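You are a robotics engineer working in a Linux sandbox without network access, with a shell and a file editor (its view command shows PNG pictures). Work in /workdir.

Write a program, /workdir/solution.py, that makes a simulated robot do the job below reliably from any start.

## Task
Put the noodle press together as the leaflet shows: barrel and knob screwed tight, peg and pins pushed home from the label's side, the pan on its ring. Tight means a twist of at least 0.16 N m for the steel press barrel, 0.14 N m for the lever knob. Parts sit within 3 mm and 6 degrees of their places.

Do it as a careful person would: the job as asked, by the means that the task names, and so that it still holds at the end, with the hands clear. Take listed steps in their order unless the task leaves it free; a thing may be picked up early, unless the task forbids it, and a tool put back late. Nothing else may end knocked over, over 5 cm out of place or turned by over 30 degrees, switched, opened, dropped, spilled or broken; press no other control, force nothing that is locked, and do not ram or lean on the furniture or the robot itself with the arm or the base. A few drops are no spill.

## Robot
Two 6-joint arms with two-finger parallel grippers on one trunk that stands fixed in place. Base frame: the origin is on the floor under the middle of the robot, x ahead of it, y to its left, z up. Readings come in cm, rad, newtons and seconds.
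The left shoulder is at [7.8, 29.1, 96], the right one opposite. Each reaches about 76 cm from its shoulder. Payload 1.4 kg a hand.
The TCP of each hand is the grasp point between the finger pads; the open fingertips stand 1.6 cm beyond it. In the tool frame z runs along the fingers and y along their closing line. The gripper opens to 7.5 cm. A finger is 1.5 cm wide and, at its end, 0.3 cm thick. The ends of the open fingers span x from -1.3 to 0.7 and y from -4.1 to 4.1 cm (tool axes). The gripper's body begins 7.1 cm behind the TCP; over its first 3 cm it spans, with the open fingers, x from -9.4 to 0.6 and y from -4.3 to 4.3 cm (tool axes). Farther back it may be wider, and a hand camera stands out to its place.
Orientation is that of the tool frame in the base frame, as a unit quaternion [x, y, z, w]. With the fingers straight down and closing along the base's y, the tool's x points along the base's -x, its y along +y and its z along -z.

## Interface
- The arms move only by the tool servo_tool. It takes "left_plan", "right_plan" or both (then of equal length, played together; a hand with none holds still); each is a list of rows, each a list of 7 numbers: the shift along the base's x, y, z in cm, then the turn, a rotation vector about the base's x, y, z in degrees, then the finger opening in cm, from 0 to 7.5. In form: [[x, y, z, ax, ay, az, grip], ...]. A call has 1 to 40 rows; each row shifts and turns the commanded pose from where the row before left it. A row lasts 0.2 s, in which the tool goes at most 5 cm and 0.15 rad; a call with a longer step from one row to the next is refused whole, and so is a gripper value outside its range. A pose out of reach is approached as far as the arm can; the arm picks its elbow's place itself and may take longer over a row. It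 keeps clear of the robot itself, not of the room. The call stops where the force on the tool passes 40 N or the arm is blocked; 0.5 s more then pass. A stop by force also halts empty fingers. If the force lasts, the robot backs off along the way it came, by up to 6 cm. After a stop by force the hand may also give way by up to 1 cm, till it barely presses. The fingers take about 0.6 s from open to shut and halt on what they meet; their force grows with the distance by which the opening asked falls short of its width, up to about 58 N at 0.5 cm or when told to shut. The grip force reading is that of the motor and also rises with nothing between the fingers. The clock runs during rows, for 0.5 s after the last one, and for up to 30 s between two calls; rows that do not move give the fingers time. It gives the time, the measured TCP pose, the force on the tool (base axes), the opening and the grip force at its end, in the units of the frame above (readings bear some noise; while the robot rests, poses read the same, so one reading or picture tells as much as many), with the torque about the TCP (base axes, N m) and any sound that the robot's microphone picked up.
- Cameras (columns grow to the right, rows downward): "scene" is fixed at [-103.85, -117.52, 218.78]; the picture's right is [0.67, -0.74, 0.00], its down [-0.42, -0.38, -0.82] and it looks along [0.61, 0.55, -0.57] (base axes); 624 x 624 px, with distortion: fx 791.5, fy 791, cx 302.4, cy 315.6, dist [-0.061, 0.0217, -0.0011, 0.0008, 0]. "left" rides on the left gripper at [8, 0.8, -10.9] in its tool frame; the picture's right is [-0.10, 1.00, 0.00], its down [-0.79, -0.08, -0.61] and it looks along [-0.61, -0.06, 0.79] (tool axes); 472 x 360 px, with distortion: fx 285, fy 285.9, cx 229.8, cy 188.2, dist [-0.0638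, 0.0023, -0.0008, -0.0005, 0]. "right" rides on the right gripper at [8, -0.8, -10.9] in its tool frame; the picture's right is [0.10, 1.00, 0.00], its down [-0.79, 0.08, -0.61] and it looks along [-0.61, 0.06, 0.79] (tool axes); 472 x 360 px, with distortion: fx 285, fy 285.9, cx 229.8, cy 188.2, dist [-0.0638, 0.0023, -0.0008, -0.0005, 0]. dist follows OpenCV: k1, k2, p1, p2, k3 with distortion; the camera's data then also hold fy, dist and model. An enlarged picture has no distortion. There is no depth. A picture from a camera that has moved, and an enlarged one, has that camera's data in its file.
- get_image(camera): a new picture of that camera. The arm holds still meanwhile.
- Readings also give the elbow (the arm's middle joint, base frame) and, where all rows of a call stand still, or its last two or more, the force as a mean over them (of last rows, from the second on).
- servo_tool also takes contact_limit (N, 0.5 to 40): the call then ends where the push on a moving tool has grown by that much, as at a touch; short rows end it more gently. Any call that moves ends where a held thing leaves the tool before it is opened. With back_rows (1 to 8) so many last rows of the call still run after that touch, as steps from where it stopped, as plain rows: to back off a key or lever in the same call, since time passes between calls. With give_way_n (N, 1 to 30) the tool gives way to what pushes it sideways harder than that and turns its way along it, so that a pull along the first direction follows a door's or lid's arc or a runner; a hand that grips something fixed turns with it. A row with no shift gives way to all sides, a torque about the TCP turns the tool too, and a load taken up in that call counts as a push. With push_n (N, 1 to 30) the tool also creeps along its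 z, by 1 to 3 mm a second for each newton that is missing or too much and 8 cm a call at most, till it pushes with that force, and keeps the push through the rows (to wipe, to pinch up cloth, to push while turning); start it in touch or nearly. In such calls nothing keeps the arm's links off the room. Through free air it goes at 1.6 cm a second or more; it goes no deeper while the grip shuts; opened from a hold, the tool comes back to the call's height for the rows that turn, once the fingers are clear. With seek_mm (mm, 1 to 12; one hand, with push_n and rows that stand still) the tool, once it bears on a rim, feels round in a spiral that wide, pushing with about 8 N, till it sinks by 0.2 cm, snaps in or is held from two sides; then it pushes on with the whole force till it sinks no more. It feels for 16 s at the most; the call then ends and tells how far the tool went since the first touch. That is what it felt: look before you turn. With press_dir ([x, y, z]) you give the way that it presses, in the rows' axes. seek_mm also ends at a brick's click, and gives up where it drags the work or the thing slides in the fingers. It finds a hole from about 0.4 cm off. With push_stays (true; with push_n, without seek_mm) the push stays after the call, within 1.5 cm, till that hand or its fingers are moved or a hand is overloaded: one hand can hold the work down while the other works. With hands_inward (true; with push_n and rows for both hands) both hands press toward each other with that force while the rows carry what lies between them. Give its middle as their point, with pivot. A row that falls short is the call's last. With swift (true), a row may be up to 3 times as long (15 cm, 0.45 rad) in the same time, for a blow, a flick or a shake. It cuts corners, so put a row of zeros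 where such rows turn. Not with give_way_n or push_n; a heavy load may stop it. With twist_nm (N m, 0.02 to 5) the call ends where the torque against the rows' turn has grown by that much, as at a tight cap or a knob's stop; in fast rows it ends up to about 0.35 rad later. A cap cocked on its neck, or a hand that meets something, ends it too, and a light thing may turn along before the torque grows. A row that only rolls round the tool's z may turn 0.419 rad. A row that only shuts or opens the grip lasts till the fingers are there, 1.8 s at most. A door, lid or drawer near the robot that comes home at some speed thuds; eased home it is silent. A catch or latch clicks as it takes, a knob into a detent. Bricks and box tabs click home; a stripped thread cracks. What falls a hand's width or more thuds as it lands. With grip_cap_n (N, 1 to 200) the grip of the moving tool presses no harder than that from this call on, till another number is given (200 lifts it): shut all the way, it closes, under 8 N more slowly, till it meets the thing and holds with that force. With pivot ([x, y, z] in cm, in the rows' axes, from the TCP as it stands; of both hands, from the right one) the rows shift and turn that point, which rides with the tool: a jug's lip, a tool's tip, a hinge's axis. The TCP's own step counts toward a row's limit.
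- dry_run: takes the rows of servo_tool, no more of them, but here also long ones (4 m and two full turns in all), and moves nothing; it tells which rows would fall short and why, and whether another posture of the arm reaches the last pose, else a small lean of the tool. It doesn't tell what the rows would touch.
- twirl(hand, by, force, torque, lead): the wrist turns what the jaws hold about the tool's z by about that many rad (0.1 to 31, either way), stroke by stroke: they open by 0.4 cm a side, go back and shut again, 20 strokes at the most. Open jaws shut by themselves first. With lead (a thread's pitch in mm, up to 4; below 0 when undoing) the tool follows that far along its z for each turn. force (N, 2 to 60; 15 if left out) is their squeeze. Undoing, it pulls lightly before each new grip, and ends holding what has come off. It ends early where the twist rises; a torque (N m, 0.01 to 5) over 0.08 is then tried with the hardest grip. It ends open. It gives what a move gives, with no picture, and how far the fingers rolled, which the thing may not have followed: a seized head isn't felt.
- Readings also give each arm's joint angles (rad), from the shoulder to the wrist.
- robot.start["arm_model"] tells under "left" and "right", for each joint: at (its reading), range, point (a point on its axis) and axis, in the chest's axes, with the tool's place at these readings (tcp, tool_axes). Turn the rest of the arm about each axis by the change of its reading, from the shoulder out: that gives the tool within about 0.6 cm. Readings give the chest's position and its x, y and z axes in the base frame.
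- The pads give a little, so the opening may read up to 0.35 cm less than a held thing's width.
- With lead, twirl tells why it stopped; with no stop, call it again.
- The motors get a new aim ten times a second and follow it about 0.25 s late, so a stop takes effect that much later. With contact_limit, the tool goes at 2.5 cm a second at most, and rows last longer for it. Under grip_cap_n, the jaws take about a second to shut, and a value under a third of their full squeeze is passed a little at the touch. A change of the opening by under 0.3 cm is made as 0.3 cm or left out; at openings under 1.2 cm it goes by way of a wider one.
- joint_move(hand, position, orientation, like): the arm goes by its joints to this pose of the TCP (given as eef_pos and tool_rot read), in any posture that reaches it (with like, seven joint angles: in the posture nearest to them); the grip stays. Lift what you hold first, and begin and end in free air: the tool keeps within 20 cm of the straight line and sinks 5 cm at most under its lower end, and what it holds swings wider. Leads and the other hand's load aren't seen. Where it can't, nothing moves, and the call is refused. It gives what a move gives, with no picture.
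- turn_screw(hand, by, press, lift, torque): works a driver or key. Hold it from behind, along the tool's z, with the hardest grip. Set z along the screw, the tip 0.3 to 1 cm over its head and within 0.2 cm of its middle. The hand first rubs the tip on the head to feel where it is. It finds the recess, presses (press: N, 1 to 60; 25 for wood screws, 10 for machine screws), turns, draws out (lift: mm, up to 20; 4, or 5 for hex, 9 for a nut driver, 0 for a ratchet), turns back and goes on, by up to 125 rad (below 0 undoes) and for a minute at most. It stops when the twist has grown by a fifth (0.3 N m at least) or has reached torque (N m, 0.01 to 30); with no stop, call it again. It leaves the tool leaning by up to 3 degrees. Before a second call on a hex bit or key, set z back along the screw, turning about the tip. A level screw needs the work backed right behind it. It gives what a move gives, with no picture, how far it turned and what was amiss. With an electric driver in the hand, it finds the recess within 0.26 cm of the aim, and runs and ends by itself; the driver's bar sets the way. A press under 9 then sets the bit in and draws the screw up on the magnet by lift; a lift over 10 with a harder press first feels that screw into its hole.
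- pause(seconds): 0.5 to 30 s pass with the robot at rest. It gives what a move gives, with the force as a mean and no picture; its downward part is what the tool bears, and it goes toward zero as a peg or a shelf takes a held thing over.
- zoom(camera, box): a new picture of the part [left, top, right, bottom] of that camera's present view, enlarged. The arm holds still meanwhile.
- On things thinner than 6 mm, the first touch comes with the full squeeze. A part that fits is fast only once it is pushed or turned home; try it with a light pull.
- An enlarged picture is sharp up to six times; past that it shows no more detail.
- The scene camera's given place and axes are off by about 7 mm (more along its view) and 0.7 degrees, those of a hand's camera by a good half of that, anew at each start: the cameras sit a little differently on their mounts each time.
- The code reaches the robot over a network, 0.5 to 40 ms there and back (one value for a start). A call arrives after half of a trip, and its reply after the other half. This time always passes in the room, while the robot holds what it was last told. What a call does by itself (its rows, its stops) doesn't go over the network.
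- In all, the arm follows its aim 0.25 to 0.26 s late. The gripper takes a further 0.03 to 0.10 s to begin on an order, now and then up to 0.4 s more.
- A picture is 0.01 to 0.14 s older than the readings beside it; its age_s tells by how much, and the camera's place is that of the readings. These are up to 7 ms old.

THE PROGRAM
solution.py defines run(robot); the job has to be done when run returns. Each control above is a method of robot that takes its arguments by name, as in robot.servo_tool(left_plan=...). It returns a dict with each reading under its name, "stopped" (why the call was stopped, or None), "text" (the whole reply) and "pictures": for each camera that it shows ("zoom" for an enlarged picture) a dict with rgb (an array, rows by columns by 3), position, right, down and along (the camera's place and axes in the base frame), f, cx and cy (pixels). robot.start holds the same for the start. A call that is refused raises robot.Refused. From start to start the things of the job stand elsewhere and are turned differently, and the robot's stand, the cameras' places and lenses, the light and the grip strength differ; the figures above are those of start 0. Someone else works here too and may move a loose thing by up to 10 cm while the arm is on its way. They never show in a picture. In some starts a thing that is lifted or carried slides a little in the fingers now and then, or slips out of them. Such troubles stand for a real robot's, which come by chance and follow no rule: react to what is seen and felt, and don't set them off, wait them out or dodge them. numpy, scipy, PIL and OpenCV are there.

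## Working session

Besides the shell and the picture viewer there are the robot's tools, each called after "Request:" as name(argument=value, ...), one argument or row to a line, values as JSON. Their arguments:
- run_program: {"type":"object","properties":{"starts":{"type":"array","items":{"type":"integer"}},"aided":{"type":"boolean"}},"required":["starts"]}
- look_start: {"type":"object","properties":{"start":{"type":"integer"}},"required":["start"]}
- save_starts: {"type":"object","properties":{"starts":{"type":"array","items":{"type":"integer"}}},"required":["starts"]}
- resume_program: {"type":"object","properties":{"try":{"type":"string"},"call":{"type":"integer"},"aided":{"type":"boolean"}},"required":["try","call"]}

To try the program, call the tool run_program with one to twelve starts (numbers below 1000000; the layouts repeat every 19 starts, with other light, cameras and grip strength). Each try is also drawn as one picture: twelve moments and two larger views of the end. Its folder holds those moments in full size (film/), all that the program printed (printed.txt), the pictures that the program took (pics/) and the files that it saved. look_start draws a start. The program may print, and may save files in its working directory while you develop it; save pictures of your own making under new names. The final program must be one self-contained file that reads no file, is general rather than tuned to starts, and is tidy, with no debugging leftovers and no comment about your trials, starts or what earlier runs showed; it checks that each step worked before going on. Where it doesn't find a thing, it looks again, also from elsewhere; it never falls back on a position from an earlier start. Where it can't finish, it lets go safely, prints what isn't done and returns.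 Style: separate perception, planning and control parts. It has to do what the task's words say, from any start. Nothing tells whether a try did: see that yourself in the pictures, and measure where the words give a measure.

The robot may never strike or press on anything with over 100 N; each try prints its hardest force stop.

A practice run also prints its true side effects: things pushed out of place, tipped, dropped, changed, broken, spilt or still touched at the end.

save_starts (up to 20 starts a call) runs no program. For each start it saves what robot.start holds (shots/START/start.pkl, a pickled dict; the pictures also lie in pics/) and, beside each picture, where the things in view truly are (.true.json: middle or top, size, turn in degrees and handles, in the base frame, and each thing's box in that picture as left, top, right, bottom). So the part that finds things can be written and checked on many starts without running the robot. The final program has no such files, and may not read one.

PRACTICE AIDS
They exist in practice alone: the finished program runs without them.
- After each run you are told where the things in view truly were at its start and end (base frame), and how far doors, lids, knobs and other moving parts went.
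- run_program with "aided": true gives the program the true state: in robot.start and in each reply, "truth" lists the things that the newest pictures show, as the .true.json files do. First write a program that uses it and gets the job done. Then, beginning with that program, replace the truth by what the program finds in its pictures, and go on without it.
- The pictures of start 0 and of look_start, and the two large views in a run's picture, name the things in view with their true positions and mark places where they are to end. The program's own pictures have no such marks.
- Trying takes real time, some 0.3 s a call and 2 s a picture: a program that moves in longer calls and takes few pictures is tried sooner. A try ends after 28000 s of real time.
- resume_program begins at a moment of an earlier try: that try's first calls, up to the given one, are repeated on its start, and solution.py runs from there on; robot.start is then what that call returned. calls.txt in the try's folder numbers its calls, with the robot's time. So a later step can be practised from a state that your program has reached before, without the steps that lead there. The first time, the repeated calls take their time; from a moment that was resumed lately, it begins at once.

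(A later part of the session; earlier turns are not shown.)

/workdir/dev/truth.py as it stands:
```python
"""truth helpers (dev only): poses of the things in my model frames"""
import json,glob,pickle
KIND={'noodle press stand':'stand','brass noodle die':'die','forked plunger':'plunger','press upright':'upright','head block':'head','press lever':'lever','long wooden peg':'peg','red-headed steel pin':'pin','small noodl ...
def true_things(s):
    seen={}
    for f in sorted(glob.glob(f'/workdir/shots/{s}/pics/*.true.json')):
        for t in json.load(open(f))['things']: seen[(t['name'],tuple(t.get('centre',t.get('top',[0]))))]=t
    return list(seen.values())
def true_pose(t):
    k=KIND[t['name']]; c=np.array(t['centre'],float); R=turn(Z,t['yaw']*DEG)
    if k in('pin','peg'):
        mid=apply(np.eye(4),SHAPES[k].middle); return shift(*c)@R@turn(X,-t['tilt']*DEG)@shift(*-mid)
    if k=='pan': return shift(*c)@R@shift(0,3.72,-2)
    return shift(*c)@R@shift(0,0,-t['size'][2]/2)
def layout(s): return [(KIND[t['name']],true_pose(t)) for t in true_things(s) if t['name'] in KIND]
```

```bash
cd /workdir && ls dev && cat dev/fakeall.sh && grep -n "def " dev/fake.py | head -60
```

```text
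att.py
base.py
base2.py
br.sh
build.py
exp1.py
exp2.py
exp3.py
exp4.py
exp5.py
exp6.py
exp_k.py
exp_settle.py
exp_survey.py
exp_trunk.py
fake.py
fakeall.sh
fakejob.py
fakeupset.py
geo.py
hooks.py
kin.py
leaflet.png
lg.sh
lib.py
lq.sh
models0.py
off.py
pics.py
qual.py
scr.py
shapefit.py
stack.py
sub.py
sum.sh
truth.py
tune.py
ups.py
ups2.py
cd /workdir; python3 dev/fakejob.py 0 1 2 3 4 5 6 7 8 > /tmp/fa.txt 2>&1 & timeout 570 python3 dev/fakejob.py 9 10 11 12 13 14 15 16 17 18 > /tmp/fb.txt 2>&1; wait; cat /tmp/fa.txt /tmp/fb.txt | tr -s ' ' | cut -c1-220
4:    def __init__(s,start):
6:    def reply(s):
12:    def servo_tool(s,**k):
21:    def joint_move(s,hand,position,orientation,like):
26:def fake_job(s,start=None):
30:    def pic(*a,**k): robot.pics+=1
32:    def g(t): robot.hold[t.arm.hand]=t.width; grip(t)
33:    def l(arm,*a,**k): let(arm,*a,**k); robot.hold[arm.hand]=0
36:def fit(pictures,targets,bodies,*a,**k): return {b:(.9,100) for b in targets}
```

```bash
cd /workdir && cat dev/fake.py && cat dev/fakejob.py && grep -n "colour_agreement" -r src
```

```text
"""offline stand-in for the robot: ideal motion, no pictures; perception is patched out"""
class FakeRobot:
    Refused=RuntimeError
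    def __init__(s,start):
        s.start=start; s.T={h:frame(Rotation.from_quat(start[h+'_tool_rot']).as_matrix(),start[h+'_eef_pos']) for h in HANDS}; s.w={h:7.5 for h in HANDS}; s.time=0; s.hold={}; s.calls=0; s.pics=0
    def reply(s):
        r=dict(stopped=None,text='')
        for h in HANDS:
            T=s.T[h]; q=inverse(h,T); assert np.isfinite(q).all()
            r.update({h+'_tool_rot':Rotation.from_matrix(T[:3,:3]).as_quat(),h+'_eef_pos':T[:3,3].copy(),h+'_grip_width':s.w[h],h+'_torque':np.zeros(3),h+'_contact_force':np.zeros(3),h+'_joint angles':np.insert(q,2,0)})
        return r
    def servo_tool(s,**k):
        s.calls+=1
        for h in HANDS:
            rows=k.get(h+'_plan',[]); assert len(rows)<=40
            for r in rows:
                assert norm(np.array(r[:3]))<=5 and norm(np.array(r[3:6]))*DEG<=.15 and 0<=r[6]<=7.5,r
                T=s.T[h]; s.T[h]=frame(cv2.Rodrigues(np.array(r[3:6])*DEG)[0]@T[:3,:3],T[:3,3]+r[:3]); s.w[h]=max(r[6],s.hold.get(h,0))
        s.time+=.5+.2*max(len(k.get(h+'_plan',[])) for h in HANDS)
        return s.reply()
    def joint_move(s,hand,position,orientation,like):
        s.calls+=1; s.T[hand]=frame(Rotation.from_quat(orientation).as_matrix(),position); return s.reply()
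Job.look=lambda s,*a:None
Job.measure=lambda s,*a:0.9
Job.feel_in=lambda s,*a:True
def fake_job(s,start=None):
    global DEAD_BAND,WEIGHTS
    DEAD_BAND=np.full(6,1e-6); WEIGHTS={}
    robot=FakeRobot(pickle.load(open(f'/workdir/shots/{s}/start.pkl','rb'))); job=Job(robot); truth_room(job,true_things(s),0)
    def pic(*a,**k): robot.pics+=1
    job.rig.picture=pic; grip=job.close_on; let=job.let_go
    def g(t): robot.hold[t.arm.hand]=t.width; grip(t)
    def l(arm,*a,**k): let(arm,*a,**k); robot.hold[arm.hand]=0
    job.close_on=g; job.let_go=l
    return robot,job
def fit(pictures,targets,bodies,*a,**k): return {b:(.9,100) for b in targets}
Arm.learn=lambda s,b:None
Arm.yield_to=lambda s,*a,**k:np.zeros(6)
import sys,time
exec(open('/workdir/dev/off.py').read()); exec(open('/workdir/dev/fake.py').read())
LOG=[]
def say(*w):
    if w[0] in('relay','handover','pull','fetch','TROUBLE','line up'): LOG.append(w)
def fit_held(p,b,bs): return .9
Room.check=lambda s,p:None
def checkpoint(*a): pass
Job.screw=lambda s,arm,step:s.rig.glide(arm,s.way(arm,step)[0][-1]) or True
def _in(s,arm,step,firm=0):
    if step.kind in DRIVEN: s.back_up(arm,step)
    s.rig.glide(arm,s.way(arm,step)[0][-1])
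    if step.kind in DRIVEN: o=s.rig.other(arm); s.rig.glide(o,moved(o.tool(),4*s.room.stand.pose()[:3,:3]@step.inward))
    return True
Job.push_in=Job.drive=_in
class Pic:
    def __init__(s): pass
for s in map(int,sys.argv[1:]):
    robot,job=fake_job(s%19); LOG.clear(); t0=time.time(); rng=np.random.default_rng(s)
    for a in job.arms.values(): a.calibration.offsets.value=rng.normal(size=6).clip(-2,2)*np.array([.6,.6,.7,2.1,1.5,1.8])*DEG
    job.rig.note(robot.reply())
    try:
        for step in SEQUENCE:
            again=step.name in job.done
            job.persist(job.install,step,tries=3)
            if os.environ.get('MEND') or again: job.done.discard(step.name); job.persist(job.install,step,tries=3)
        job.stand_back()
        res='OK'
    except Exception as e: res='FAIL %s %r'%(step.name,e)+('' if isinstance(e,Stuck) else traceback.format_exc())
    if res!='OK':
        job.rig.robot=None; del job.rig.picture,job.close_on,job.let_go; job.planner.known_grasps={}; _P(open('/tmp/fail_%d.pkl'%s,'wb')).dump((0,job))
    print(s,res,'%.0fs'%(time.time()-t0),'calls',robot.calls,'sim %.0f'%robot.time,' '.join('%s%s%s'%(w[1][:4],'!' if w[-1] else '','?' if w[-2]>25 else '') if w[0]=='relay' else 'PULL-'+w[1] if w[0]=='pull' else '[%s]'%w[1] if w[0]=='TROUBLE' else ('|' if w[1][-3:] not in('pin','peg') else '|%.1f/%d'%(w[4][1],w[-1])) if w[0]=='fetch' else '' for w in LOG).replace('  ',' '),flush=True)
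src/g_job.py:178:        paint, _, counts = colour_agreement(pictures, body, self.room.bodies)
src/d_room.py:56:            paint, bare, counts = colour_agreement(pictures, body, self.bodies)
src/c2_finder.py:52:def colour_agreement(pictures, body, others):
src/c2_finder.py:168:                paint, green, _ = colour_agreement(pictures, body, self.known)
```

```bash
cd /workdir && echo "def colour_agreement(p,b,o): return 1.0,0.0,[200]" >> dev/fake.py && bash dev/fakeall.sh | head -22
```

```text
0 OK 20s calls 421 sim 868 upri leve peg? die! | | | | upri | peg |0.3/99 | pin |0.3/99 pin |0.5/25 | knob | pan | 
1 OK 25s calls 409 sim 851 leve | | | | upri | peg |0.2/108 | pin |0.6/79 pin |0.6/79 PULL-head PULL-head head | knob | pan | 
2 OK 27s calls 447 sim 903 die upri leve pan die | barr | | | upri | peg |0.5/89 | pin! |0.6/79 pin |0.6/79 head | knob | | 
3 OK 21s calls 413 sim 850 die upri leve | | | | | peg |0.2/108 | pin |0.6/79 pin |0.6/79 head | knob | pan | 
4 OK 20s calls 404 sim 847 die | barr | | upri! | upri | peg! |0.5/89 | pin |0.5/89 pin |0.6/79 head | knob | | 
5 OK 19s calls 361 sim 794 leve | | | | | |0.5/89 | pin |0.5/89 pin |0.6/79 head | knob | | 
6 OK 23s calls 394 sim 816 die leve pin | | | | | peg |0.2/108 | |0.2/108 pin |0.5/89 PULL-head PULL-head head | knob | | 
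7 OK 20s calls 374 sim 806 leve | | | | upri | |0.2/108 | |0.3/99 pin |0.6/79 PULL-head PULL-head | knob | pan | 
8 OK 22s calls 402 sim 828 leve peg | | | | upri | |0.2/108 | pin |0.5/89 pin |0.6/79 head | knob | pan | 
9 OK 23s calls 406 sim 836 knob upri | barr | | | | peg |0.3/99 leve | pin |0.6/79 pin |0.6/79 head | | | 
10 OK 21s calls 400 sim 828 upri leve? barr | | plun | | upri | |0.2/108 | |0.3/99 pin |0.2/108 head | knob | | 
11 OK 22s calls 432 sim 884 die leve | barr | | | upri | peg |0.5/89 | pin |0.5/89 pin! |0.6/79 head | knob | pan | 
12 OK 20s calls 386 sim 804 plun leve peg pan | | | | | |0.3/99 | pin |0.3/99 pin |0.6/79 head | | | 
13 OK 18s calls 362 sim 752 leve! peg | | plun | | | |0.3/99 | pin |0.2/108 pin |0.6/79 | | pan | 
14 OK 20s calls 402 sim 867 upri upri leve? peg | | | | | |0.2/108 leve | |0.3/99 pin |0.6/79 head | knob | pan | 
15 OK 18s calls 372 sim 776 die | | | | | peg |0.2/108 leve | |0.2/108 pin |0.3/99 head | knob | pan | 
16 OK 19s calls 389 sim 814 leve pin | | | | | peg |0.5/89 | |0.6/79 pin |0.5/89 head | knob | pan | 
17 OK 23s calls 408 sim 866 die leve | | | | upri | peg |0.5/89 | pin |0.5/89 pin |0.6/79 head | knob | pan | 
18 OK 19s calls 389 sim 800 leve | | | | | peg |0.3/99 | pin |0.2/108 pin |0.3/99 PULL-head PULL-head head | | | 
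```

```bash
cd /workdir && python3 dev/build.py dev/hooks.py dev/exp1.py && rm -rf /tmp/src_047 && cp -r src /tmp/src_047 && cat dev/exp1.py && cat dev/build.py && wc -l solution.py
```

```text
3215 lines
def run(robot):
    robot=Spy(robot); job=None
    try:
        if robot.start['time']>0: job=auto_restore(robot); upgrade(job)
        else:
            job=Job(robot); job.persist(job.take_stock)
            say([(b.kind,place_of(b.pose()).round(2)) for b in job.room.bodies],job.room.missing)
            checkpoint(job,'cal')
        if not job.room.seated: job.persist(job.place_stand); checkpoint(job,'stand')
        for i in todo(job): job.persist(job.install,SEQUENCE[i]); job.at=i+1; checkpoint(job,label(i))
    except Exception as e: say(traceback.format_exc()); print(repr(e))
    try:
        if len(job.done)==12: last_look(job)
        job.stand_back()
    except Exception as e: say(traceback.format_exc()); print(repr(e))
    print('END',DEV['calls'],len(job.done))
def last_look(job):
    arm=job.arms['left']; job.park(job.arms['right']); arm.grip=0.0
    job.go(arm,job.planner.view(arm,apply(job.room.stand.pose(),[(2,-4,12),(4,-5,4),(15,0,22)]),(42,55),[job.room.stand.pose()[:3,0],Z],lowest=15)); snap(job,'end',['left'])
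def upgrade(job):
    job.planner.unrest=0.0
    if not hasattr(job,'sights'):
        job.sights,job.focus,job.fast=[],None,False
    for a in job.arms.values():
        if not hasattr(a,'doubt'): a.doubt=2.0; a.bias=np.zeros(6)
"""python3 dev/build.py [dev files...] : concatenates src (+ dev extras) into solution.py"""
import glob,sys
src=''.join(open(f).read() for f in sorted(glob.glob('/workdir/src/*.py')))
for f in sys.argv[1:]: src+='\n\n'+(open(f).read() if f.endswith('.py') else f)
open('/workdir/solution.py','w').write(src); compile(src,'solution.py','exec'); print(len(src.split('\n')),'lines')
3214 solution.py
```

Request:
run_program(
  starts=[105,106,107,108,109,110,111,112,113,114,115,116],
)

```text
start 105: the program ran to its end; ended at 2097 s after 1259 calls; force stops 0; side effects: none; picture: runs/047_start105/film.png
truly, at the start (base frame, cm): noodle press stand middle [53.1, 27.5, 83.9], turned 90.0 degrees; brass noodle die middle [31.7, 48.5, 75.2], turned -51.0 degrees; forked plunger middle [63.6, 47.4, 79.0], turned 168.0 degrees; press upright middle [40.0, 9.2, 82.5], turned 103.0 degrees; press upright middle [54.6, -24.5, 82.5], turned 16.0 degrees; head block middle [63.7, -16.4, 74.9], turned -133.0 degrees; press lever middle [27.2, 18.1, 75.3], turned -90.0 degrees; long wooden peg middle [34.9, 4.3, 74.6], turned 93.0 degrees; red-headed steel pin middle [36.9, -7.7, 75.6], turned -83.0 degrees; red-headed steel pin middle [37.7, -20.0, 74.6], turned 109.0 degrees; small noodle pan middle [50.0, 58.2, 76.0], turned -89.0 degrees; steel press barrel middle [39.1, 32.8, 76.5], turned 110.0 degrees; lever knob middle [47.2, -16.0, 75.7], turned -63.0 degrees; pin rest middle [37.4, -7.7, 75.0], turned -83.0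 degrees; slotted block middle [52.0, -2.0, 75.3], turned -90.0 degrees
truly, at the end (base frame, cm): noodle press stand middle [41.2, 22.4, 83.9], turned -154.0 degrees; brass noodle die middle [37.6, 20.7, 85.9], turned 147.0 degrees; forked plunger middle [37.6, 20.7, 90.0], turned -154.0 degrees; press upright middle [50.5, 25.0, 91.0], turned -154.0 degrees; press upright middle [48.9, 28.2, 91.0], turned 27.0 degrees; head block middle [49.7, 26.6, 98.4], turned -153.0 degrees; press lever middle [38.2, 21.0, 93.8], turned -154.0 degrees; long wooden peg middle [49.4, 27.3, 84.0], turned -153.0 degrees; red-headed steel pin middle [49.4, 27.3, 93.8], turned -153.0 degrees; red-headed steel pin middle [37.7, 20.6, 93.8], turned -154.0 degrees; small noodle pan middle [35.8, 24.0, 77.6], turned -153.0 degrees; steel press barrel middle [37.6, 20.7, 89.0], turned -61.0 degrees; lever knob middle [27.1, 15.5, 95.8], turned -172.0 degrees; slotted block middle [52.0, -2.0, 75.3], turned -90.0 degrees; pin rest middle [37.3, -7.4, 75.0], turned -83.0 degrees; noodle press leaflet middle [74.0, 17.3, 87.3], turned -93.0 degrees
Stuck('no view for the left camera')
END 1259 12

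start 106: the program ran to its end; ended at 1985 s after 1180 calls; force stops 0; side effects: none; picture: runs/047_start106/film.png
truly, at the start (base frame, cm): noodle press stand middle [45.0, 14.5, 83.9], turned -91.0 degrees; brass noodle die middle [57.7, 25.8, 75.2], turned -74.0 degrees; forked plunger middle [43.8, 43.6, 79.0], turned -164.0 degrees; press upright middle [54.1, -23.5, 82.5], turned 98.0 degrees; press upright middle [58.1, 7.4, 82.5], turned -131.0 degrees; head block middle [42.3, -28.3, 74.9], turned 106.0 degrees; press lever middle [30.4, 21.6, 75.3], turned -93.0 degrees; long wooden peg middle [36.0, -10.5, 74.6], turned 25.0 degrees; red-headed steel pin middle [59.1, -30.1, 74.6], turned 117.0 degrees; red-headed steel pin middle [20.0, -13.0, 74.6], turned -176.0 degrees; small noodle pan middle [35.3, 57.0, 76.0], turned 131.0 degrees; steel press barrel middle [62.8, 41.6, 76.5], turned 130.0 degrees; lever knob middle [57.2, -16.5, 75.7], turned -39.0 degrees; pin rest middle [29.5, -15.0, 75.0], turned -90.0 degrees
truly, at the end (base frame, cm): noodle press stand middle [41.1, 22.5, 83.9], turned -158.0 degrees; press upright middle [49.2, 27.8, 91.0], turned 22.0 degrees; press upright middle [50.6, 24.4, 91.0], turned -158.0 degrees; head block middle [49.9, 26.1, 98.4], turned 22.0 degrees; press lever middle [38.1, 21.3, 93.8], turned -158.0 degrees; long wooden peg middle [49.7, 26.7, 84.0], turned -158.0 degrees; red-headed steel pin middle [49.6, 26.8, 93.8], turned -157.0 degrees; small noodle pan middle [35.9, 24.5, 77.6], turned -158.0 degrees; lever knob middle [26.5, 16.8, 95.8], turned 15.0 degrees; slotted block middle [47.0, -12.0, 75.3], turned -90.0 degrees
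Stuck('no view for the left camera')
END 1180 12

start 107: the program ran to its end; ended at 2238 s after 1278 calls; force stops 0; side effects: none; picture: runs/047_start107/film.png
truly, at the start (base frame, cm): noodle press stand middle [50.5, 18.0, 83.9], turned -90.0 degrees; brass noodle die middle [28.8, 38.2, 75.2], turned -154.0 degrees; forked plunger middle [39.3, 27.8, 79.0], turned -13.0 degrees; press upright middle [63.7, -0.9, 82.5], turned -150.0 degrees; press upright middle [66.0, 14.2, 82.5], turned -99.0 degrees; head block middle [64.5, -24.5, 74.9], turned -14.0 degrees; press lever middle [30.3, 18.9, 75.3], turned -102.0 degrees; long wooden peg middle [39.0, 17.5, 74.6], turned -171.0 degrees; red-headed steel pin middle [44.7, -24.1, 74.6], turned -43.0 degrees; red-headed steel pin middle [27.1, -5.4, 74.6], turned -123.0 degrees; small noodle pan middle [53.7, 45.9, 76.0], turned -20.0 degrees; steel press barrel middle [38.9, 50.2, 76.5], turned 56.0 degrees; lever knob middle [26.4, -18.4, 75.7], turned 130.0 degrees; pin rest middle [34.5, -10.0, 75.0], turned -90.0 degrees; slotted block middle [52.0, -7.0, 75.3], turned -90.0 degrees
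truly, at the end (base frame, cm): noodle press stand middle [40.7, 22.8, 83.9], turned -159.0 degrees; brass noodle die middle [37.0, 21.4, 85.9], turned 20.0 degrees; forked plunger middle [37.0, 21.4, 90.0], turned 20.0 degrees; press upright middle [49.0, 27.8, 91.0], turned -159.0 degrees; press upright middle [50.2, 24.5, 91.0], turned -159.0 degrees; head block middle [49.6, 26.1, 98.4], turned 21.0 degrees; press lever middle [37.7, 21.6, 93.8], turned -159.0 degrees; long wooden peg middle [49.3, 26.9, 84.0], turned -159.0 degrees; red-headed steel pin middle [37.1, 21.2, 93.8], turned -159.0 degrees; red-headed steel pin middle [49.4, 26.8, 93.8], turned -159.0 degrees; small noodle pan middle [35.5, 24.8, 77.6], turned -158.0 degrees; steel press barrel middle [37.0, 21.4, 89.0], turned 137.0 degrees; lever knob middle [26.0, 17.2, 95.8], turned 61.0 degrees
END 1278 12

start 108: the program ran to its end; ended at 1877 s after 1057 calls; force stops 0; side effects: none; picture: runs/047_start108/film.png
truly, at the start (base frame, cm): noodle press stand middle [44.8, 19.9, 83.9], turned 90.0 degrees; brass noodle die middle [42.4, 45.4, 75.2], turned 114.0 degrees; forked plunger middle [59.3, 55.3, 79.0], turned -69.0 degrees; press upright middle [40.6, 0.2, 82.5], turned -169.0 degrees; press upright middle [61.9, 5.5, 82.5], turned 159.0 degrees; head block middle [53.7, -10.9, 74.9], turned -100.0 degrees; press lever middle [60.3, 29.8, 75.3], turned 88.0 degrees; long wooden peg middle [31.8, 16.5, 74.6], turned -8.0 degrees; red-headed steel pin middle [53.7, -21.6, 74.6], turned -141.0 degrees; red-headed steel pin middle [32.3, -17.5, 74.6], turned -10.0 degrees; small noodle pan middle [45.3, 57.2, 76.0], turned 89.0 degrees; steel press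 barrel middle [30.9, 52.8, 76.5], turned -25.0 degrees; lever knob middle [28.3, 2.9, 75.7], turned -84.0 degrees; pin rest middle [34.5, -5.0, 75.0], turned -90.0 degrees; slotted block middle [52.0, -2.0, 75.3], turned -90.0 degrees
truly, at the end (base frame, cm): noodle press stand middle [41.9, 23.5, 83.9], turned -156.0 degrees; brass noodle die middle [38.2, 21.9, 85.9], turned 84.0 degrees; forked plunger middle [38.2, 21.9, 90.0], turned 25.0 degrees; press upright middle [51.3, 25.8, 91.0], turned -156.0 degrees; press upright middle [49.8, 29.1, 91.0], turned -156.0 degrees; head block middle [50.6, 27.4, 98.4], turned -156.0 degrees; press lever middle [38.9, 22.2, 93.8], turned -156.0 degrees; long wooden peg middle [50.3, 28.1, 84.0], turned -156.0 degrees; red-headed steel pin middle [50.2, 28.2, 93.8], turned -155.0 degrees; red-headed steel pin middle [38.3, 21.8, 93.8], turned -155.0 degrees; small noodle pan middle [36.6, 25.3, 77.6], turned -156.0 degrees; steel press barrel middle [38.2, 21.9, 89.0], turned 46.0 degrees; lever knob middle [27.6, 17.1, 95.8], turned 42.0 degrees
END 1057 12

start 109: the program ran to its end; ended at 2065 s after 1217 calls; force stops 0; side effects: none; picture: runs/047_start109/film.png
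truly, at the start (base frame, cm): noodle press stand middle [48.1, 32.6, 83.9], turned 0.0 degrees; brass noodle die middle [35.3, 65.5, 75.2], turned -70.0 degrees; forked plunger middle [46.0, 57.3, 79.0], turned 173.0 degrees; press upright middle [43.0, 14.5, 82.5], turned -179.0 degrees; press upright middle [51.6, 19.3, 82.5], turned 9.0 degrees; head block middle [61.0, 12.1, 74.9], turned 9.0 degrees; press lever middle [50.0, 48.2, 75.3], turned 16.0 degrees; long wooden peg middle [31.7, 10.8, 74.6], turned -85.0 degrees; red-headed steel pin middle [46.5, -7.2, 74.6], turned -69.0 degrees; red-headed steel pin middle [46.0, -15.0, 74.6], turned 38.0 degrees; small noodle pan middle [50.2, 74.4, 76.0], turned 110.0 degrees; steel press barrel middle [30.8, 46.1, 76.5], turned 177.0 degrees; lever knob middle [65.1, -9.6, 75.7], turned 42.0 degrees; pin rest middle [29.5, 0.0, 75.0], turned -90.0 degrees; slotted block middle [47.0, 3.0, 75.3], turned -90.0 degrees
truly, at the end (base frame, cm): noodle press stand middle [40.5, 22.2, 83.9], turned -157.0 degrees; brass noodle die middle [36.9, 20.6, 85.9], turned -37.0 degrees; forked plunger middle [36.9, 20.6, 90.0], turned -157.0 degrees; press upright middle [48.5, 27.6, 91.0], turned -156.0 degrees; press upright middle [50.0, 24.3, 91.0], turned 23.0 degrees; head block middle [49.3, 25.9, 98.4], turned -156.0 degrees; press lever middle [37.5, 20.9, 93.8], turned -157.0 degrees; red-headed steel pin middle [49.0, 26.5, 93.8], turned -157.0 degrees; red-headed steel pin middle [36.9, 20.5, 93.8], turned -157.0 degrees; small noodle pan middle [35.4, 24.1, 77.6], turned -157.0 degrees; steel press barrel middle [36.9, 20.6, 89.0], turned -41.0 degrees; lever knob middle [26.1, 16.0, 95.8], turned 65.0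 degrees; slotted block middle [47.0, 3.0, 75.3], turned -90.0 degrees; pin rest middle [29.5, 0.0, 75.0], turned -90.0 degrees; noodle press leaflet middle [75.4, 26.3, 87.3], turned -91.0 degrees
Stuck('no view for the left camera')
END 1217 12

start 110: the program ran to its end; ended at 1895 s after 1049 calls; force stops 0; side effects: none; picture: runs/047_start110/film.png
truly, at the start (base frame, cm): noodle press stand middle [52.1, 24.1, 83.9], turned 91.0 degrees; brass noodle die middle [30.9, 12.7, 75.2], turned -130.0 degrees; forked plunger middle [22.5, 40.3, 79.0], turned 56.0 degrees; press upright middle [34.2, -25.3, 82.5], turned -36.0 degrees; press upright middle [33.1, 4.2, 82.5], turned -46.0 degrees; head block middle [58.2, -15.7, 74.9], turned -16.0 degrees; press lever middle [38.7, 52.4, 75.3], turned 49.0 degrees; long wooden peg middle [35.8, -14.6, 74.6], turned -174.0 degrees; red-headed steel pin middle [22.6, 6.1, 74.6], turned 18.0 degrees; red-headed steel pin middle [41.3, -24.6, 74.6], turned 110.0 degrees; small noodle pan middle [60.1, 56.2, 76.0], turned 153.0 degrees; steel press barrel middle [32.3, 33.7, 76.5], turned -48.0 degrees; lever knob middle [56.4, -6.3, 75.7], turned -96.0 degrees; pin rest middle [29.5, -10.0, 75.0], turned -90.0 degrees; slotted block middle [47.0, -7.0, 75.3], turned -90.0 degrees
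truly, at the end (base frame, cm): noodle press stand middle [41.4, 22.9, 83.9], turned -154.0 degrees; brass noodle die middle [37.8, 21.1, 85.9], turned -94.0 degrees; forked plunger middle [37.8, 21.1, 90.0], turned 26.0 degrees; press upright middle [49.1, 28.7, 91.0], turned 26.0 degrees; press upright middle [50.7, 25.4, 91.0], turned 26.0 degrees; head block middle [49.9, 27.0, 98.4], turned -153.0 degrees; press lever middle [38.4, 21.4, 93.8], turned -154.0 degrees; long wooden peg middle [49.6, 27.7, 84.0], turned -154.0 degrees; red-headed steel pin middle [49.5, 27.7, 93.8], turned -153.0 degrees; red-headed steel pin middle [37.9, 21.0, 93.8], turned -154.0 degrees; small noodle pan middle [36.1, 24.4, 77.6], turned -154.0 degrees; steel press barrel middle [37.8, 21.1, 89.0], turned -24.0 degrees; lever knob middle [27.2, 15.9, 95.8], turned 6.0 degrees; slotted block middle [47.0, -7.0, 75.3], turned -90.0 degrees; pin rest middle [29.5, -10.0, 75.0], turned -90.0 degrees; noodle press leaflet middle [75.3, 14.9, 87.3], turned -86.0 degrees
Stuck('no view for the left camera')
END 1049 12

start 111: the program ran to its end; ended at 2188 s after 1239 calls; force stops 0; side effects: none; picture: runs/047_start111/film.png
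truly, at the start (base frame, cm): noodle press stand middle [51.2, 23.5, 83.9], turned 40.0 degrees; brass noodle die middle [33.8, 50.8, 75.2], turned 117.0 degrees; forked plunger middle [27.9, 65.5, 79.0], turned -18.0 degrees; press upright middle [30.0, -20.6, 82.5], turned -173.0 degrees; press upright middle [48.9, -8.7, 82.5], turned -163.0 degrees; head block middle [49.6, -20.4, 74.9], turned -47.0 degrees; press lever middle [31.2, 24.8, 75.3], turned -92.0 degrees; long wooden peg middle [28.1, -8.2, 74.6], turned -176.0 degrees; red-headed steel pin middle [27.5, 18.6, 74.6], turned 1.0 degrees; red-headed steel pin middle [41.8, -14.4, 74.6], turned 13.0 degrees; small noodle pan middle [63.2, 60.3, 76.0], turned 48.0 degrees; steel press barrel middle [44.3, 44.6, 76.5], turned 78.0 degrees; lever knob middle [70.3, -6.9, 75.7], turned 176.0 degrees; pin rest middle [34.5, -5.0, 75.0], turned -90.0 degrees; slotted block middle [52.0, -2.0, 75.3], turned -90.0 degrees
truly, at the end (base frame, cm): noodle press stand middle [38.8, 20.4, 83.9], turned -154.0 degrees; brass noodle die middle [35.2, 18.7, 85.9], turned -95.0 degrees; forked plunger middle [35.2, 18.7, 90.0], turned 26.0 degrees; press upright middle [46.5, 26.2, 91.0], turned -154.0 degrees; press upright middle [48.1, 23.0, 91.0], turned -154.0 degrees; head block middle [47.3, 24.6, 98.4], turned -153.0 degrees; press lever middle [35.8, 18.9, 93.8], turned -153.0 degrees; red-headed steel pin middle [46.9, 25.3, 93.8], turned -153.0 degrees; red-headed steel pin middle [35.3, 18.6, 93.8], turned -155.0 degrees; small noodle pan middle [33.5, 22.1, 77.6], turned -154.0 degrees; steel press barrel middle [35.2, 18.7, 89.0], turned 104.0 degrees; lever knob middle [24.7, 13.3, 95.8],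 turned 8.0 degrees
END 1239 12

start 112: the program ran to its end; ended at 2110 s after 1159 calls; force stops 0; side effects: none; picture: runs/047_start112/film.png
truly, at the start (base frame, cm): noodle press stand middle [51.9, 7.3, 83.9], turned -105.0 degrees; brass noodle die middle [29.3, 29.5, 75.2], turned -165.0 degrees; forked plunger middle [31.4, 36.9, 79.0], turned -175.0 degrees; press upright middle [28.5, -13.1, 82.5], turned 62.0 degrees; press upright middle [51.6, -31.0, 82.5], turned -9.0 degrees; head block middle [68.3, -23.8, 74.9], turned -154.0 degrees; press lever middle [32.8, 8.3, 75.3], turned -111.0 degrees; long wooden peg middle [27.2, -21.8, 74.6], turned -31.0 degrees; red-headed steel pin middle [65.7, -14.0, 74.6], turned -41.0 degrees; red-headed steel pin middle [58.7, -34.0, 74.6], turned 132.0 degrees; small noodle pan middle [61.9, 44.1, 76.0], turned 33.0 degrees; steel press barrel middle [38.5, 40.5, 76.5], turned 74.0 degrees; lever knob middle [38.1, -37.5, 75.7], turned 179.0 degrees; pin rest middle [34.5, -20.0, 75.0], turned -90.0 degrees; slotted block middle [52.0, -17.0, 75.3], turned -90.0 degrees
truly, at the end (base frame, cm): noodle press stand middle [41.7, 22.9, 83.9], turned -157.0 degrees; brass noodle die middle [38.0, 21.3, 85.9], turned 143.0 degrees; forked plunger middle [38.0, 21.3, 90.0], turned -158.0 degrees; press upright middle [51.1, 25.0, 91.0], turned -157.0 degrees; press upright middle [49.7, 28.3, 91.0], turned 23.0 degrees; head block middle [50.4, 26.6, 98.4], turned -157.0 degrees; press lever middle [38.6, 21.6, 93.8], turned -157.0 degrees; long wooden peg middle [50.1, 27.3, 84.0], turned -157.0 degrees; red-headed steel pin middle [38.0, 21.2, 93.8], turned -157.0 degrees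; red-headed steel pin middle [50.1, 27.4, 93.8], turned -157.0 degrees; small noodle pan middle [36.4, 24.7, 77.6], turned -157.0 degrees; steel press barrel middle [38.0, 21.3, 89.0], turned -171.0 degrees; lever knob middle [27.2, 16.7, 95.8], turned 152.0 degrees; pin rest middle [34.5, -20.0, 75.0], turned -90.0 degrees
END 1159 12

start 113: the program ran to its end; ended at 1853 s after 1043 calls; force stops 0; side effects: none; picture: runs/047_start113/film.png
truly, at the start (base frame, cm): noodle press stand middle [51.6, 12.3, 83.9], turned -13.0 degrees; brass noodle die middle [39.3, 37.1, 75.2], turned 67.0 degrees; forked plunger middle [28.7, 44.2, 79.0], turned -57.0 degrees; press upright middle [41.8, -13.8, 82.5], turned -167.0 degrees; press upright middle [51.2, -15.3, 82.5], turned -159.0 degrees; head block middle [73.2, -9.9, 74.9], turned -104.0 degrees; press lever middle [30.5, 22.1, 75.3], turned -80.0 degrees; long wooden peg middle [27.3, -19.0, 74.6], turned 151.0 degrees; red-headed steel pin middle [60.4, -21.7, 74.6], turned 112.0 degrees; red-headed steel pin middle [36.4, -26.9, 74.6], turned 112.0 degrees; small noodle pan middle [54.9, 54.5, 76.0], turned -114.0 degrees; steel press barrel middle [35.7, 47.9, 76.5], turned 6.0 degrees; lever knob middle [28.4, -5.4, 75.7], turned -80.0 degrees; pin rest middle [34.5, -10.0, 75.0], turned -90.0 degrees
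truly, at the end (base frame, cm): noodle press stand middle [40.7, 23.1, 83.9], turned -159.0 degrees; brass noodle die middle [37.0, 21.7, 85.9], turned 80.0 degrees; forked plunger middle [37.0, 21.7, 90.0], turned -159.0 degrees; press upright middle [50.2, 24.8, 91.0], turned -159.0 degrees; press upright middle [49.0, 28.2, 91.0], turned -159.0 degrees; head block middle [49.6, 26.5, 98.4], turned -159.0 degrees; press lever middle [37.6, 22.0, 93.8], turned -159.0 degrees; long wooden peg middle [49.3, 27.2, 84.0], turned -159.0 degrees; red-headed steel pin middle [37.0, 21.6, 93.8], turned -159.0 degrees; red-headed steel pin middle [49.3, 27.2, 93.8], turned -159.0 degrees; small noodle pan middle [35.5, 25.2, 77.6], turned -159.0 degrees; steel press barrel middle [37.0, 21.7, 89.0], turned 43.0 degrees; lever knob middle [26.0, 17.6, 95.8], turned 132.0 degrees; pin rest middle [34.5, -10.0, 75.0], turned -90.0 degrees; slotted block middle [52.0, -7.0, 75.3], turned -90.0 degrees
Stuck('no view for the left camera')
END 1043 12

start 114: the program ran to its end; ended at 1913 s after 1103 calls; force stops 0; side effects: none; picture: runs/047_start114/film.png
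truly, at the start (base frame, cm): noodle press stand middle [52.9, 15.2, 83.9], turned -87.0 degrees; brass noodle die middle [61.3, 42.9, 75.2], turned -36.0 degrees; forked plunger middle [52.4, 40.0, 79.0], turned 163.0 degrees; press upright middle [55.1, -18.6, 82.5], turned 0.0 degrees; press upright middle [36.4, 24.6, 82.5], turned -130.0 degrees; head block middle [34.7, 3.2, 74.9], turned -87.0 degrees; press lever middle [28.0, 31.1, 75.3], turned 93.0 degrees; long wooden peg middle [29.9, 10.4, 74.6], turned -104.0 degrees; red-headed steel pin middle [30.4, -24.8, 74.6], turned -137.0 degrees; red-headed steel pin middle [56.5, -25.8, 74.6], turned 82.0 degrees; small noodle pan middle [44.7, 57.0, 76.0], turned -162.0 degrees; steel press barrel middle [38.3, 40.7, 76.5], turned 119.0 degrees; lever knob middle [63.6, -7.6, 75.7], turned -87.0 degrees; pin rest middle [34.5, -10.0, 75.0], turned -90.0 degrees; slotted block middle [52.0, -7.0, 75.3], turned -90.0 degrees
truly, at the end (base frame, cm): noodle press stand middle [42.0, 23.3, 83.9], turned -158.0 degrees; brass noodle die middle [38.3, 21.8, 85.9], turned -158.0 degrees; forked plunger middle [38.3, 21.8, 90.0], turned -159.0 degrees; press upright middle [50.2, 28.5, 91.0], turned 22.0 degrees; press upright middle [51.5, 25.2, 91.0], turned -158.0 degrees; head block middle [50.9, 26.8, 98.4], turned 22.0 degrees; press lever middle [39.0, 22.1, 93.8], turned -158.0 degrees; long wooden peg middle [50.6, 27.5, 84.0], turned -158.0 degrees; red-headed steel pin middle [50.5, 27.5, 93.8], turned -157.0 degrees; small noodle pan middle [36.9, 25.2, 77.6], turned -158.0 degrees; lever knob middle [27.4, 17.4, 95.8], turned -81.0 degrees; pin rest middle [34.5, -10.0, 75.0], turned -90.0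 degrees; slotted block middle [52.0, -7.0, 75.3], turned -90.0 degrees
Stuck('no view for the left camera')
END 1103 12

start 115: the program ran to its end; ended at 2127 s after 1232 calls; force stops 0; side effects: none; picture: runs/047_start115/film.png
truly, at the start (base frame, cm): noodle press stand middle [54.1, 27.0, 83.9], turned 94.0 degrees; brass noodle die middle [31.6, 51.6, 75.2], turned -62.0 degrees; forked plunger middle [60.4, 7.5, 79.0], turned 64.0 degrees; press upright middle [31.9, -4.3, 82.5], turned -28.0 degrees; press upright middle [65.6, -12.3, 82.5], turned -102.0 degrees; head block middle [67.7, 1.0, 74.9], turned -164.0 degrees; press lever middle [34.5, 22.0, 75.3], turned -109.0 degrees; long wooden peg middle [44.7, 1.9, 74.6], turned 5.0 degrees; red-headed steel pin middle [55.4, -12.9, 74.6], turned -114.0 degrees; red-headed steel pin middle [49.3, -20.5, 74.6], turned -123.0 degrees; small noodle pan middle [59.0, 62.0, 76.0], turned 5.0 degrees; steel press barrel middle [44.6, 49.3, 76.5], turned -71.0 degrees; lever knob middle [40.3, -18.2, 75.7], turned -148.0 degrees; pin rest middle [39.5, -5.0, 75.0], turned -90.0 degrees; slotted block middle [57.0, -2.0, 75.3], turned -90.0 degrees
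truly, at the end (base frame, cm): noodle press stand middle [40.6, 22.3, 83.9], turned -156.0 degrees; brass noodle die middle [36.9, 20.7, 85.9], turned 144.0 degrees; forked plunger middle [36.9, 20.7, 90.0], turned 23.0 degrees; press upright middle [50.0, 24.5, 91.0], turned 24.0 degrees; press upright middle [48.5, 27.7, 91.0], turned -156.0 degrees; head block middle [49.3, 26.1, 98.4], turned -156.0 degrees; press lever middle [37.6, 21.0, 93.8], turned -156.0 degrees; long wooden peg middle [49.0, 26.7, 84.0], turned -156.0 degrees; red-headed steel pin middle [49.0, 26.7, 93.8], turned -155.0 degrees; red-headed steel pin middle [37.0, 20.5, 93.8], turned -157.0 degrees; small noodle pan middle [35.3, 24.0, 77.6], turned -156.0 degrees; steel press barrel middle [36.9, 20.7, 89.0], turned -77.0 degrees; lever knob middle [26.2, 15.9, 95.8], turned -88.0 degrees
END 1232 12

start 116: the program ran to its end; ended at 1323 s after 624 calls; force stops 1, the hardest at 111 N; side effects: none; picture: runs/047_start116/film.png
truly, at the start (base frame, cm): noodle press stand middle [55.0, 10.3, 83.9], turned 77.0 degrees; brass noodle die middle [32.2, 25.0, 75.2], turned 68.0 degrees; forked plunger middle [30.9, 52.9, 79.0], turned 44.0 degrees; press upright middle [32.6, 5.9, 82.5], turned -73.0 degrees; press upright middle [46.2, -36.0, 82.5], turned 36.0 degrees; head block middle [61.0, -27.3, 74.9], turned -173.0 degrees; press lever middle [25.9, 15.4, 75.3], turned -88.0 degrees; long wooden peg middle [41.1, -16.1, 74.6], turned -170.0 degrees; red-headed steel pin middle [32.6, -17.0, 75.6], turned -72.0 degrees; red-headed steel pin middle [50.1, -24.4, 74.6], turned -1.0 degrees; small noodle pan middle [51.7, 45.6, 76.0], turned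 -160.0 degrees; steel press barrel middle [33.2, 42.6, 76.5], turned -13.0 degrees; lever knob middle [61.9, -13.1, 75.7], turned 88.0 degrees; pin rest middle [33.1, -16.8, 75.0], turned -72.0 degrees; slotted block middle [52.0, -12.0, 75.3], turned -90.0 degrees
truly, at the end (base frame, cm): noodle press stand middle [50.1, 23.5, 83.9], turned -142.0 degrees; brass noodle die middle [47.0, 21.0, 85.9], turned -22.0 degrees; forked plunger middle [47.0, 21.0, 90.0], turned 39.0 degrees; press upright middle [68.9, 26.9, 74.8], turned -23.0 degrees; press upright middle [58.7, 27.9, 91.0], turned 38.0 degrees; head block middle [61.0, -27.3, 74.9], turned -173.0 degrees; press lever middle [43.6, 62.9, 75.3], turned -31.0 degrees; long wooden peg middle [41.1, -16.1, 74.6], turned -170.0 degrees; red-headed steel pin middle [32.6, -17.0, 75.6], turned -72.0 degrees; red-headed steel pin middle [50.1, -24.4, 74.6], turned -1.0 degrees; small noodle pan middle [53.8, 52.4, 76.0], turned -166.0 degrees; steel press barrel middle [47.0, 21.0, 89.0], turned 101.0 degrees; lever knob middle [61.9, -13.1, 75.7], turned 88.0 degrees
Halted('the left arm has not arrived')
END 624 4
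```

```bash
cd /workdir && grep -nE "TROUBLE|CHECKPOINT|stopped|force|Trace|Halted" runs/047_start116/log.txt | cut -c1-200 | head -60; tail -40 runs/047_start116/log.txt | cut -c1-220
```

```text
9:[71] CHECKPOINT cal real 249 s
15:[80] !! [] stopped in row 6 (left hand): the held thing left the tool; the commanded pose is now the measured one
16:[80] TROUBLE stopped in row 6 (left hand): the held thing left the tool; the commanded pose is now the measured one
36:[131] !! [] stopped in row 32 (left hand): the held thing left the tool; the commanded pose is now the measured one
37:[131] TROUBLE stopped in row 32 (left hand): the held thing left the tool; the commanded pose is now the measured one
89:[242] CHECKPOINT stand real 509 s
113:[275] CHECKPOINT die real 554 s
168:[353] !! [] stopped in row 27 (left hand): the torque grew by the amount asked; the commanded pose is now the measured one
182:[379] CHECKPOINT barrel real 784 s
211:[424] CHECKPOINT plunger real 864 s
219:[435] TROUBLE the upright is not where it was
232:[471] TROUBLE the upright is not where it was
276:[560] CHECKPOINT first upright real 1128 s
277:[562] !! [] stopped in row 10 (left hand): the held thing left the tool; the commanded pose is now the measured one
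278:[562] TROUBLE stopped in row 10 (left hand): the held thing left the tool; the commanded pose is now the measured one
288:[575] TROUBLE the upright is not where it was
295:[598] !! [] stopped in row 23 (left hand): the force on the tool passed its limit at 111 N (the readings are from after the stop); the commanded pose is now the measured one
296:[598] TROUBLE stopped in row 23 (left hand): the force on the tool passed its limit at 111 N (the readings are from after the stop); the commanded pose is now the measured one
299:[602] TROUBLE the left arm has not arrived
301:[605] TROUBLE the left arm has not arrived
303:[608] TROUBLE the left arm has not arrived
305:[611] TROUBLE the left arm has not arrived
307:[614] TROUBLE the left arm has not arrived
309:[617] TROUBLE the left arm has not arrived
310:[619] TROUBLE the left arm has not arrived
311:[619] Traceback (most recent call last):
336:    raise Halted("the %s arm has not arrived" % arm.hand)
337:<run_path>.Halted: the left arm has not arrived
[608] set_aim left [ 49. 149.  80.  52.  38. -38.] [ 50. 149.  79.  53.  38. -39.]
[608] TROUBLE the left arm has not arrived
[611] set_aim left [ 49. 152.  89.  56.  39. -40.] [ 50. 153.  90.  56.  39. -40.]
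[611] TROUBLE the left arm has not arrived
[614] set_aim left [ 49. 154.  91.  58.  39. -42.] [ 50. 154.  93.  58.  39. -41.]
[614] TROUBLE the left arm has not arrived
[617] set_aim left [ 48. 167.  76.  75.  39. -43.] [ 48. 166.  76.  75.  40. -43.]
[617] TROUBLE the left arm has not arrived
[619] TROUBLE the left arm has not arrived
[619] Traceback (most recent call last):
  File "solution.py", line 3199, in run
    for i in todo(job): job.persist(job.install,SEQUENCE[i]); job.at=i+1; checkpoint(job,label(i))
                        ~~~~~~~~~~~^^^^^^^^^^^^^^^^^^^^^^^^^
  File "solution.py", line 3060, in persist
    return action(*arguments)
  File "solution.py", line 3036, in install
    arm = arm if arm and arm.held else self.fetch(step)
                                       ~~~~~~~~~~^^^^^^
  File "solution.py", line 2601, in fetch
    self.relay(bodies[self.planner.random.integers(len(bodies))], place_of(self.room.stand.pose())[None])
    ~~~~~~~~~~^^^^^^^^^^^^^^^^^^^^^^^^^^^^^^^^^^^^^^^^^^^^^^^^^^^^^^^^^^^^^^^^^^^^^^^^^^^^^^^^^^^^^^^^^^^
  File "solution.py", line 2543, in relay
    return self.pull_nearer(body, *slide)
           ~~~~~~~~~~~~~~~~^^^^^^^^^^^^^^
  File "solution.py", line 2507, in pull_nearer
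    self.begin_way(arm, way)
    ~~~~~~~~~~~~~~^^^^^^^^^^
  File "solution.py", line 2295, in begin_way
    self.go(arm, q[0])
    ~~~~~~~^^^^^^^^^^^
  File "solution.py", line 2265, in go
    self.rig.travel(arm, corners)
    ~~~~~~~~~~~~~~~^^^^^^^^^^^^^^
  File "solution.py", line 2164, in travel
    raise Halted("the %s arm has not arrived" % arm.hand)
<run_path>.Halted: the left arm has not arrived

[620] set_aim left [ 5.  9.  9.  9.  4. -7.] [ 8. 13. 24.  6. 10. -9.]
[622] set_aim left [ -6. -14.  10. -12.  12. -11.] [ -6. -13.  10. -11.  12.  -6.]
[623] set_aim right [ 0.  0. -3.  0.  1.  1.] [-0.  1. -3.  1.  0. -0.]
```

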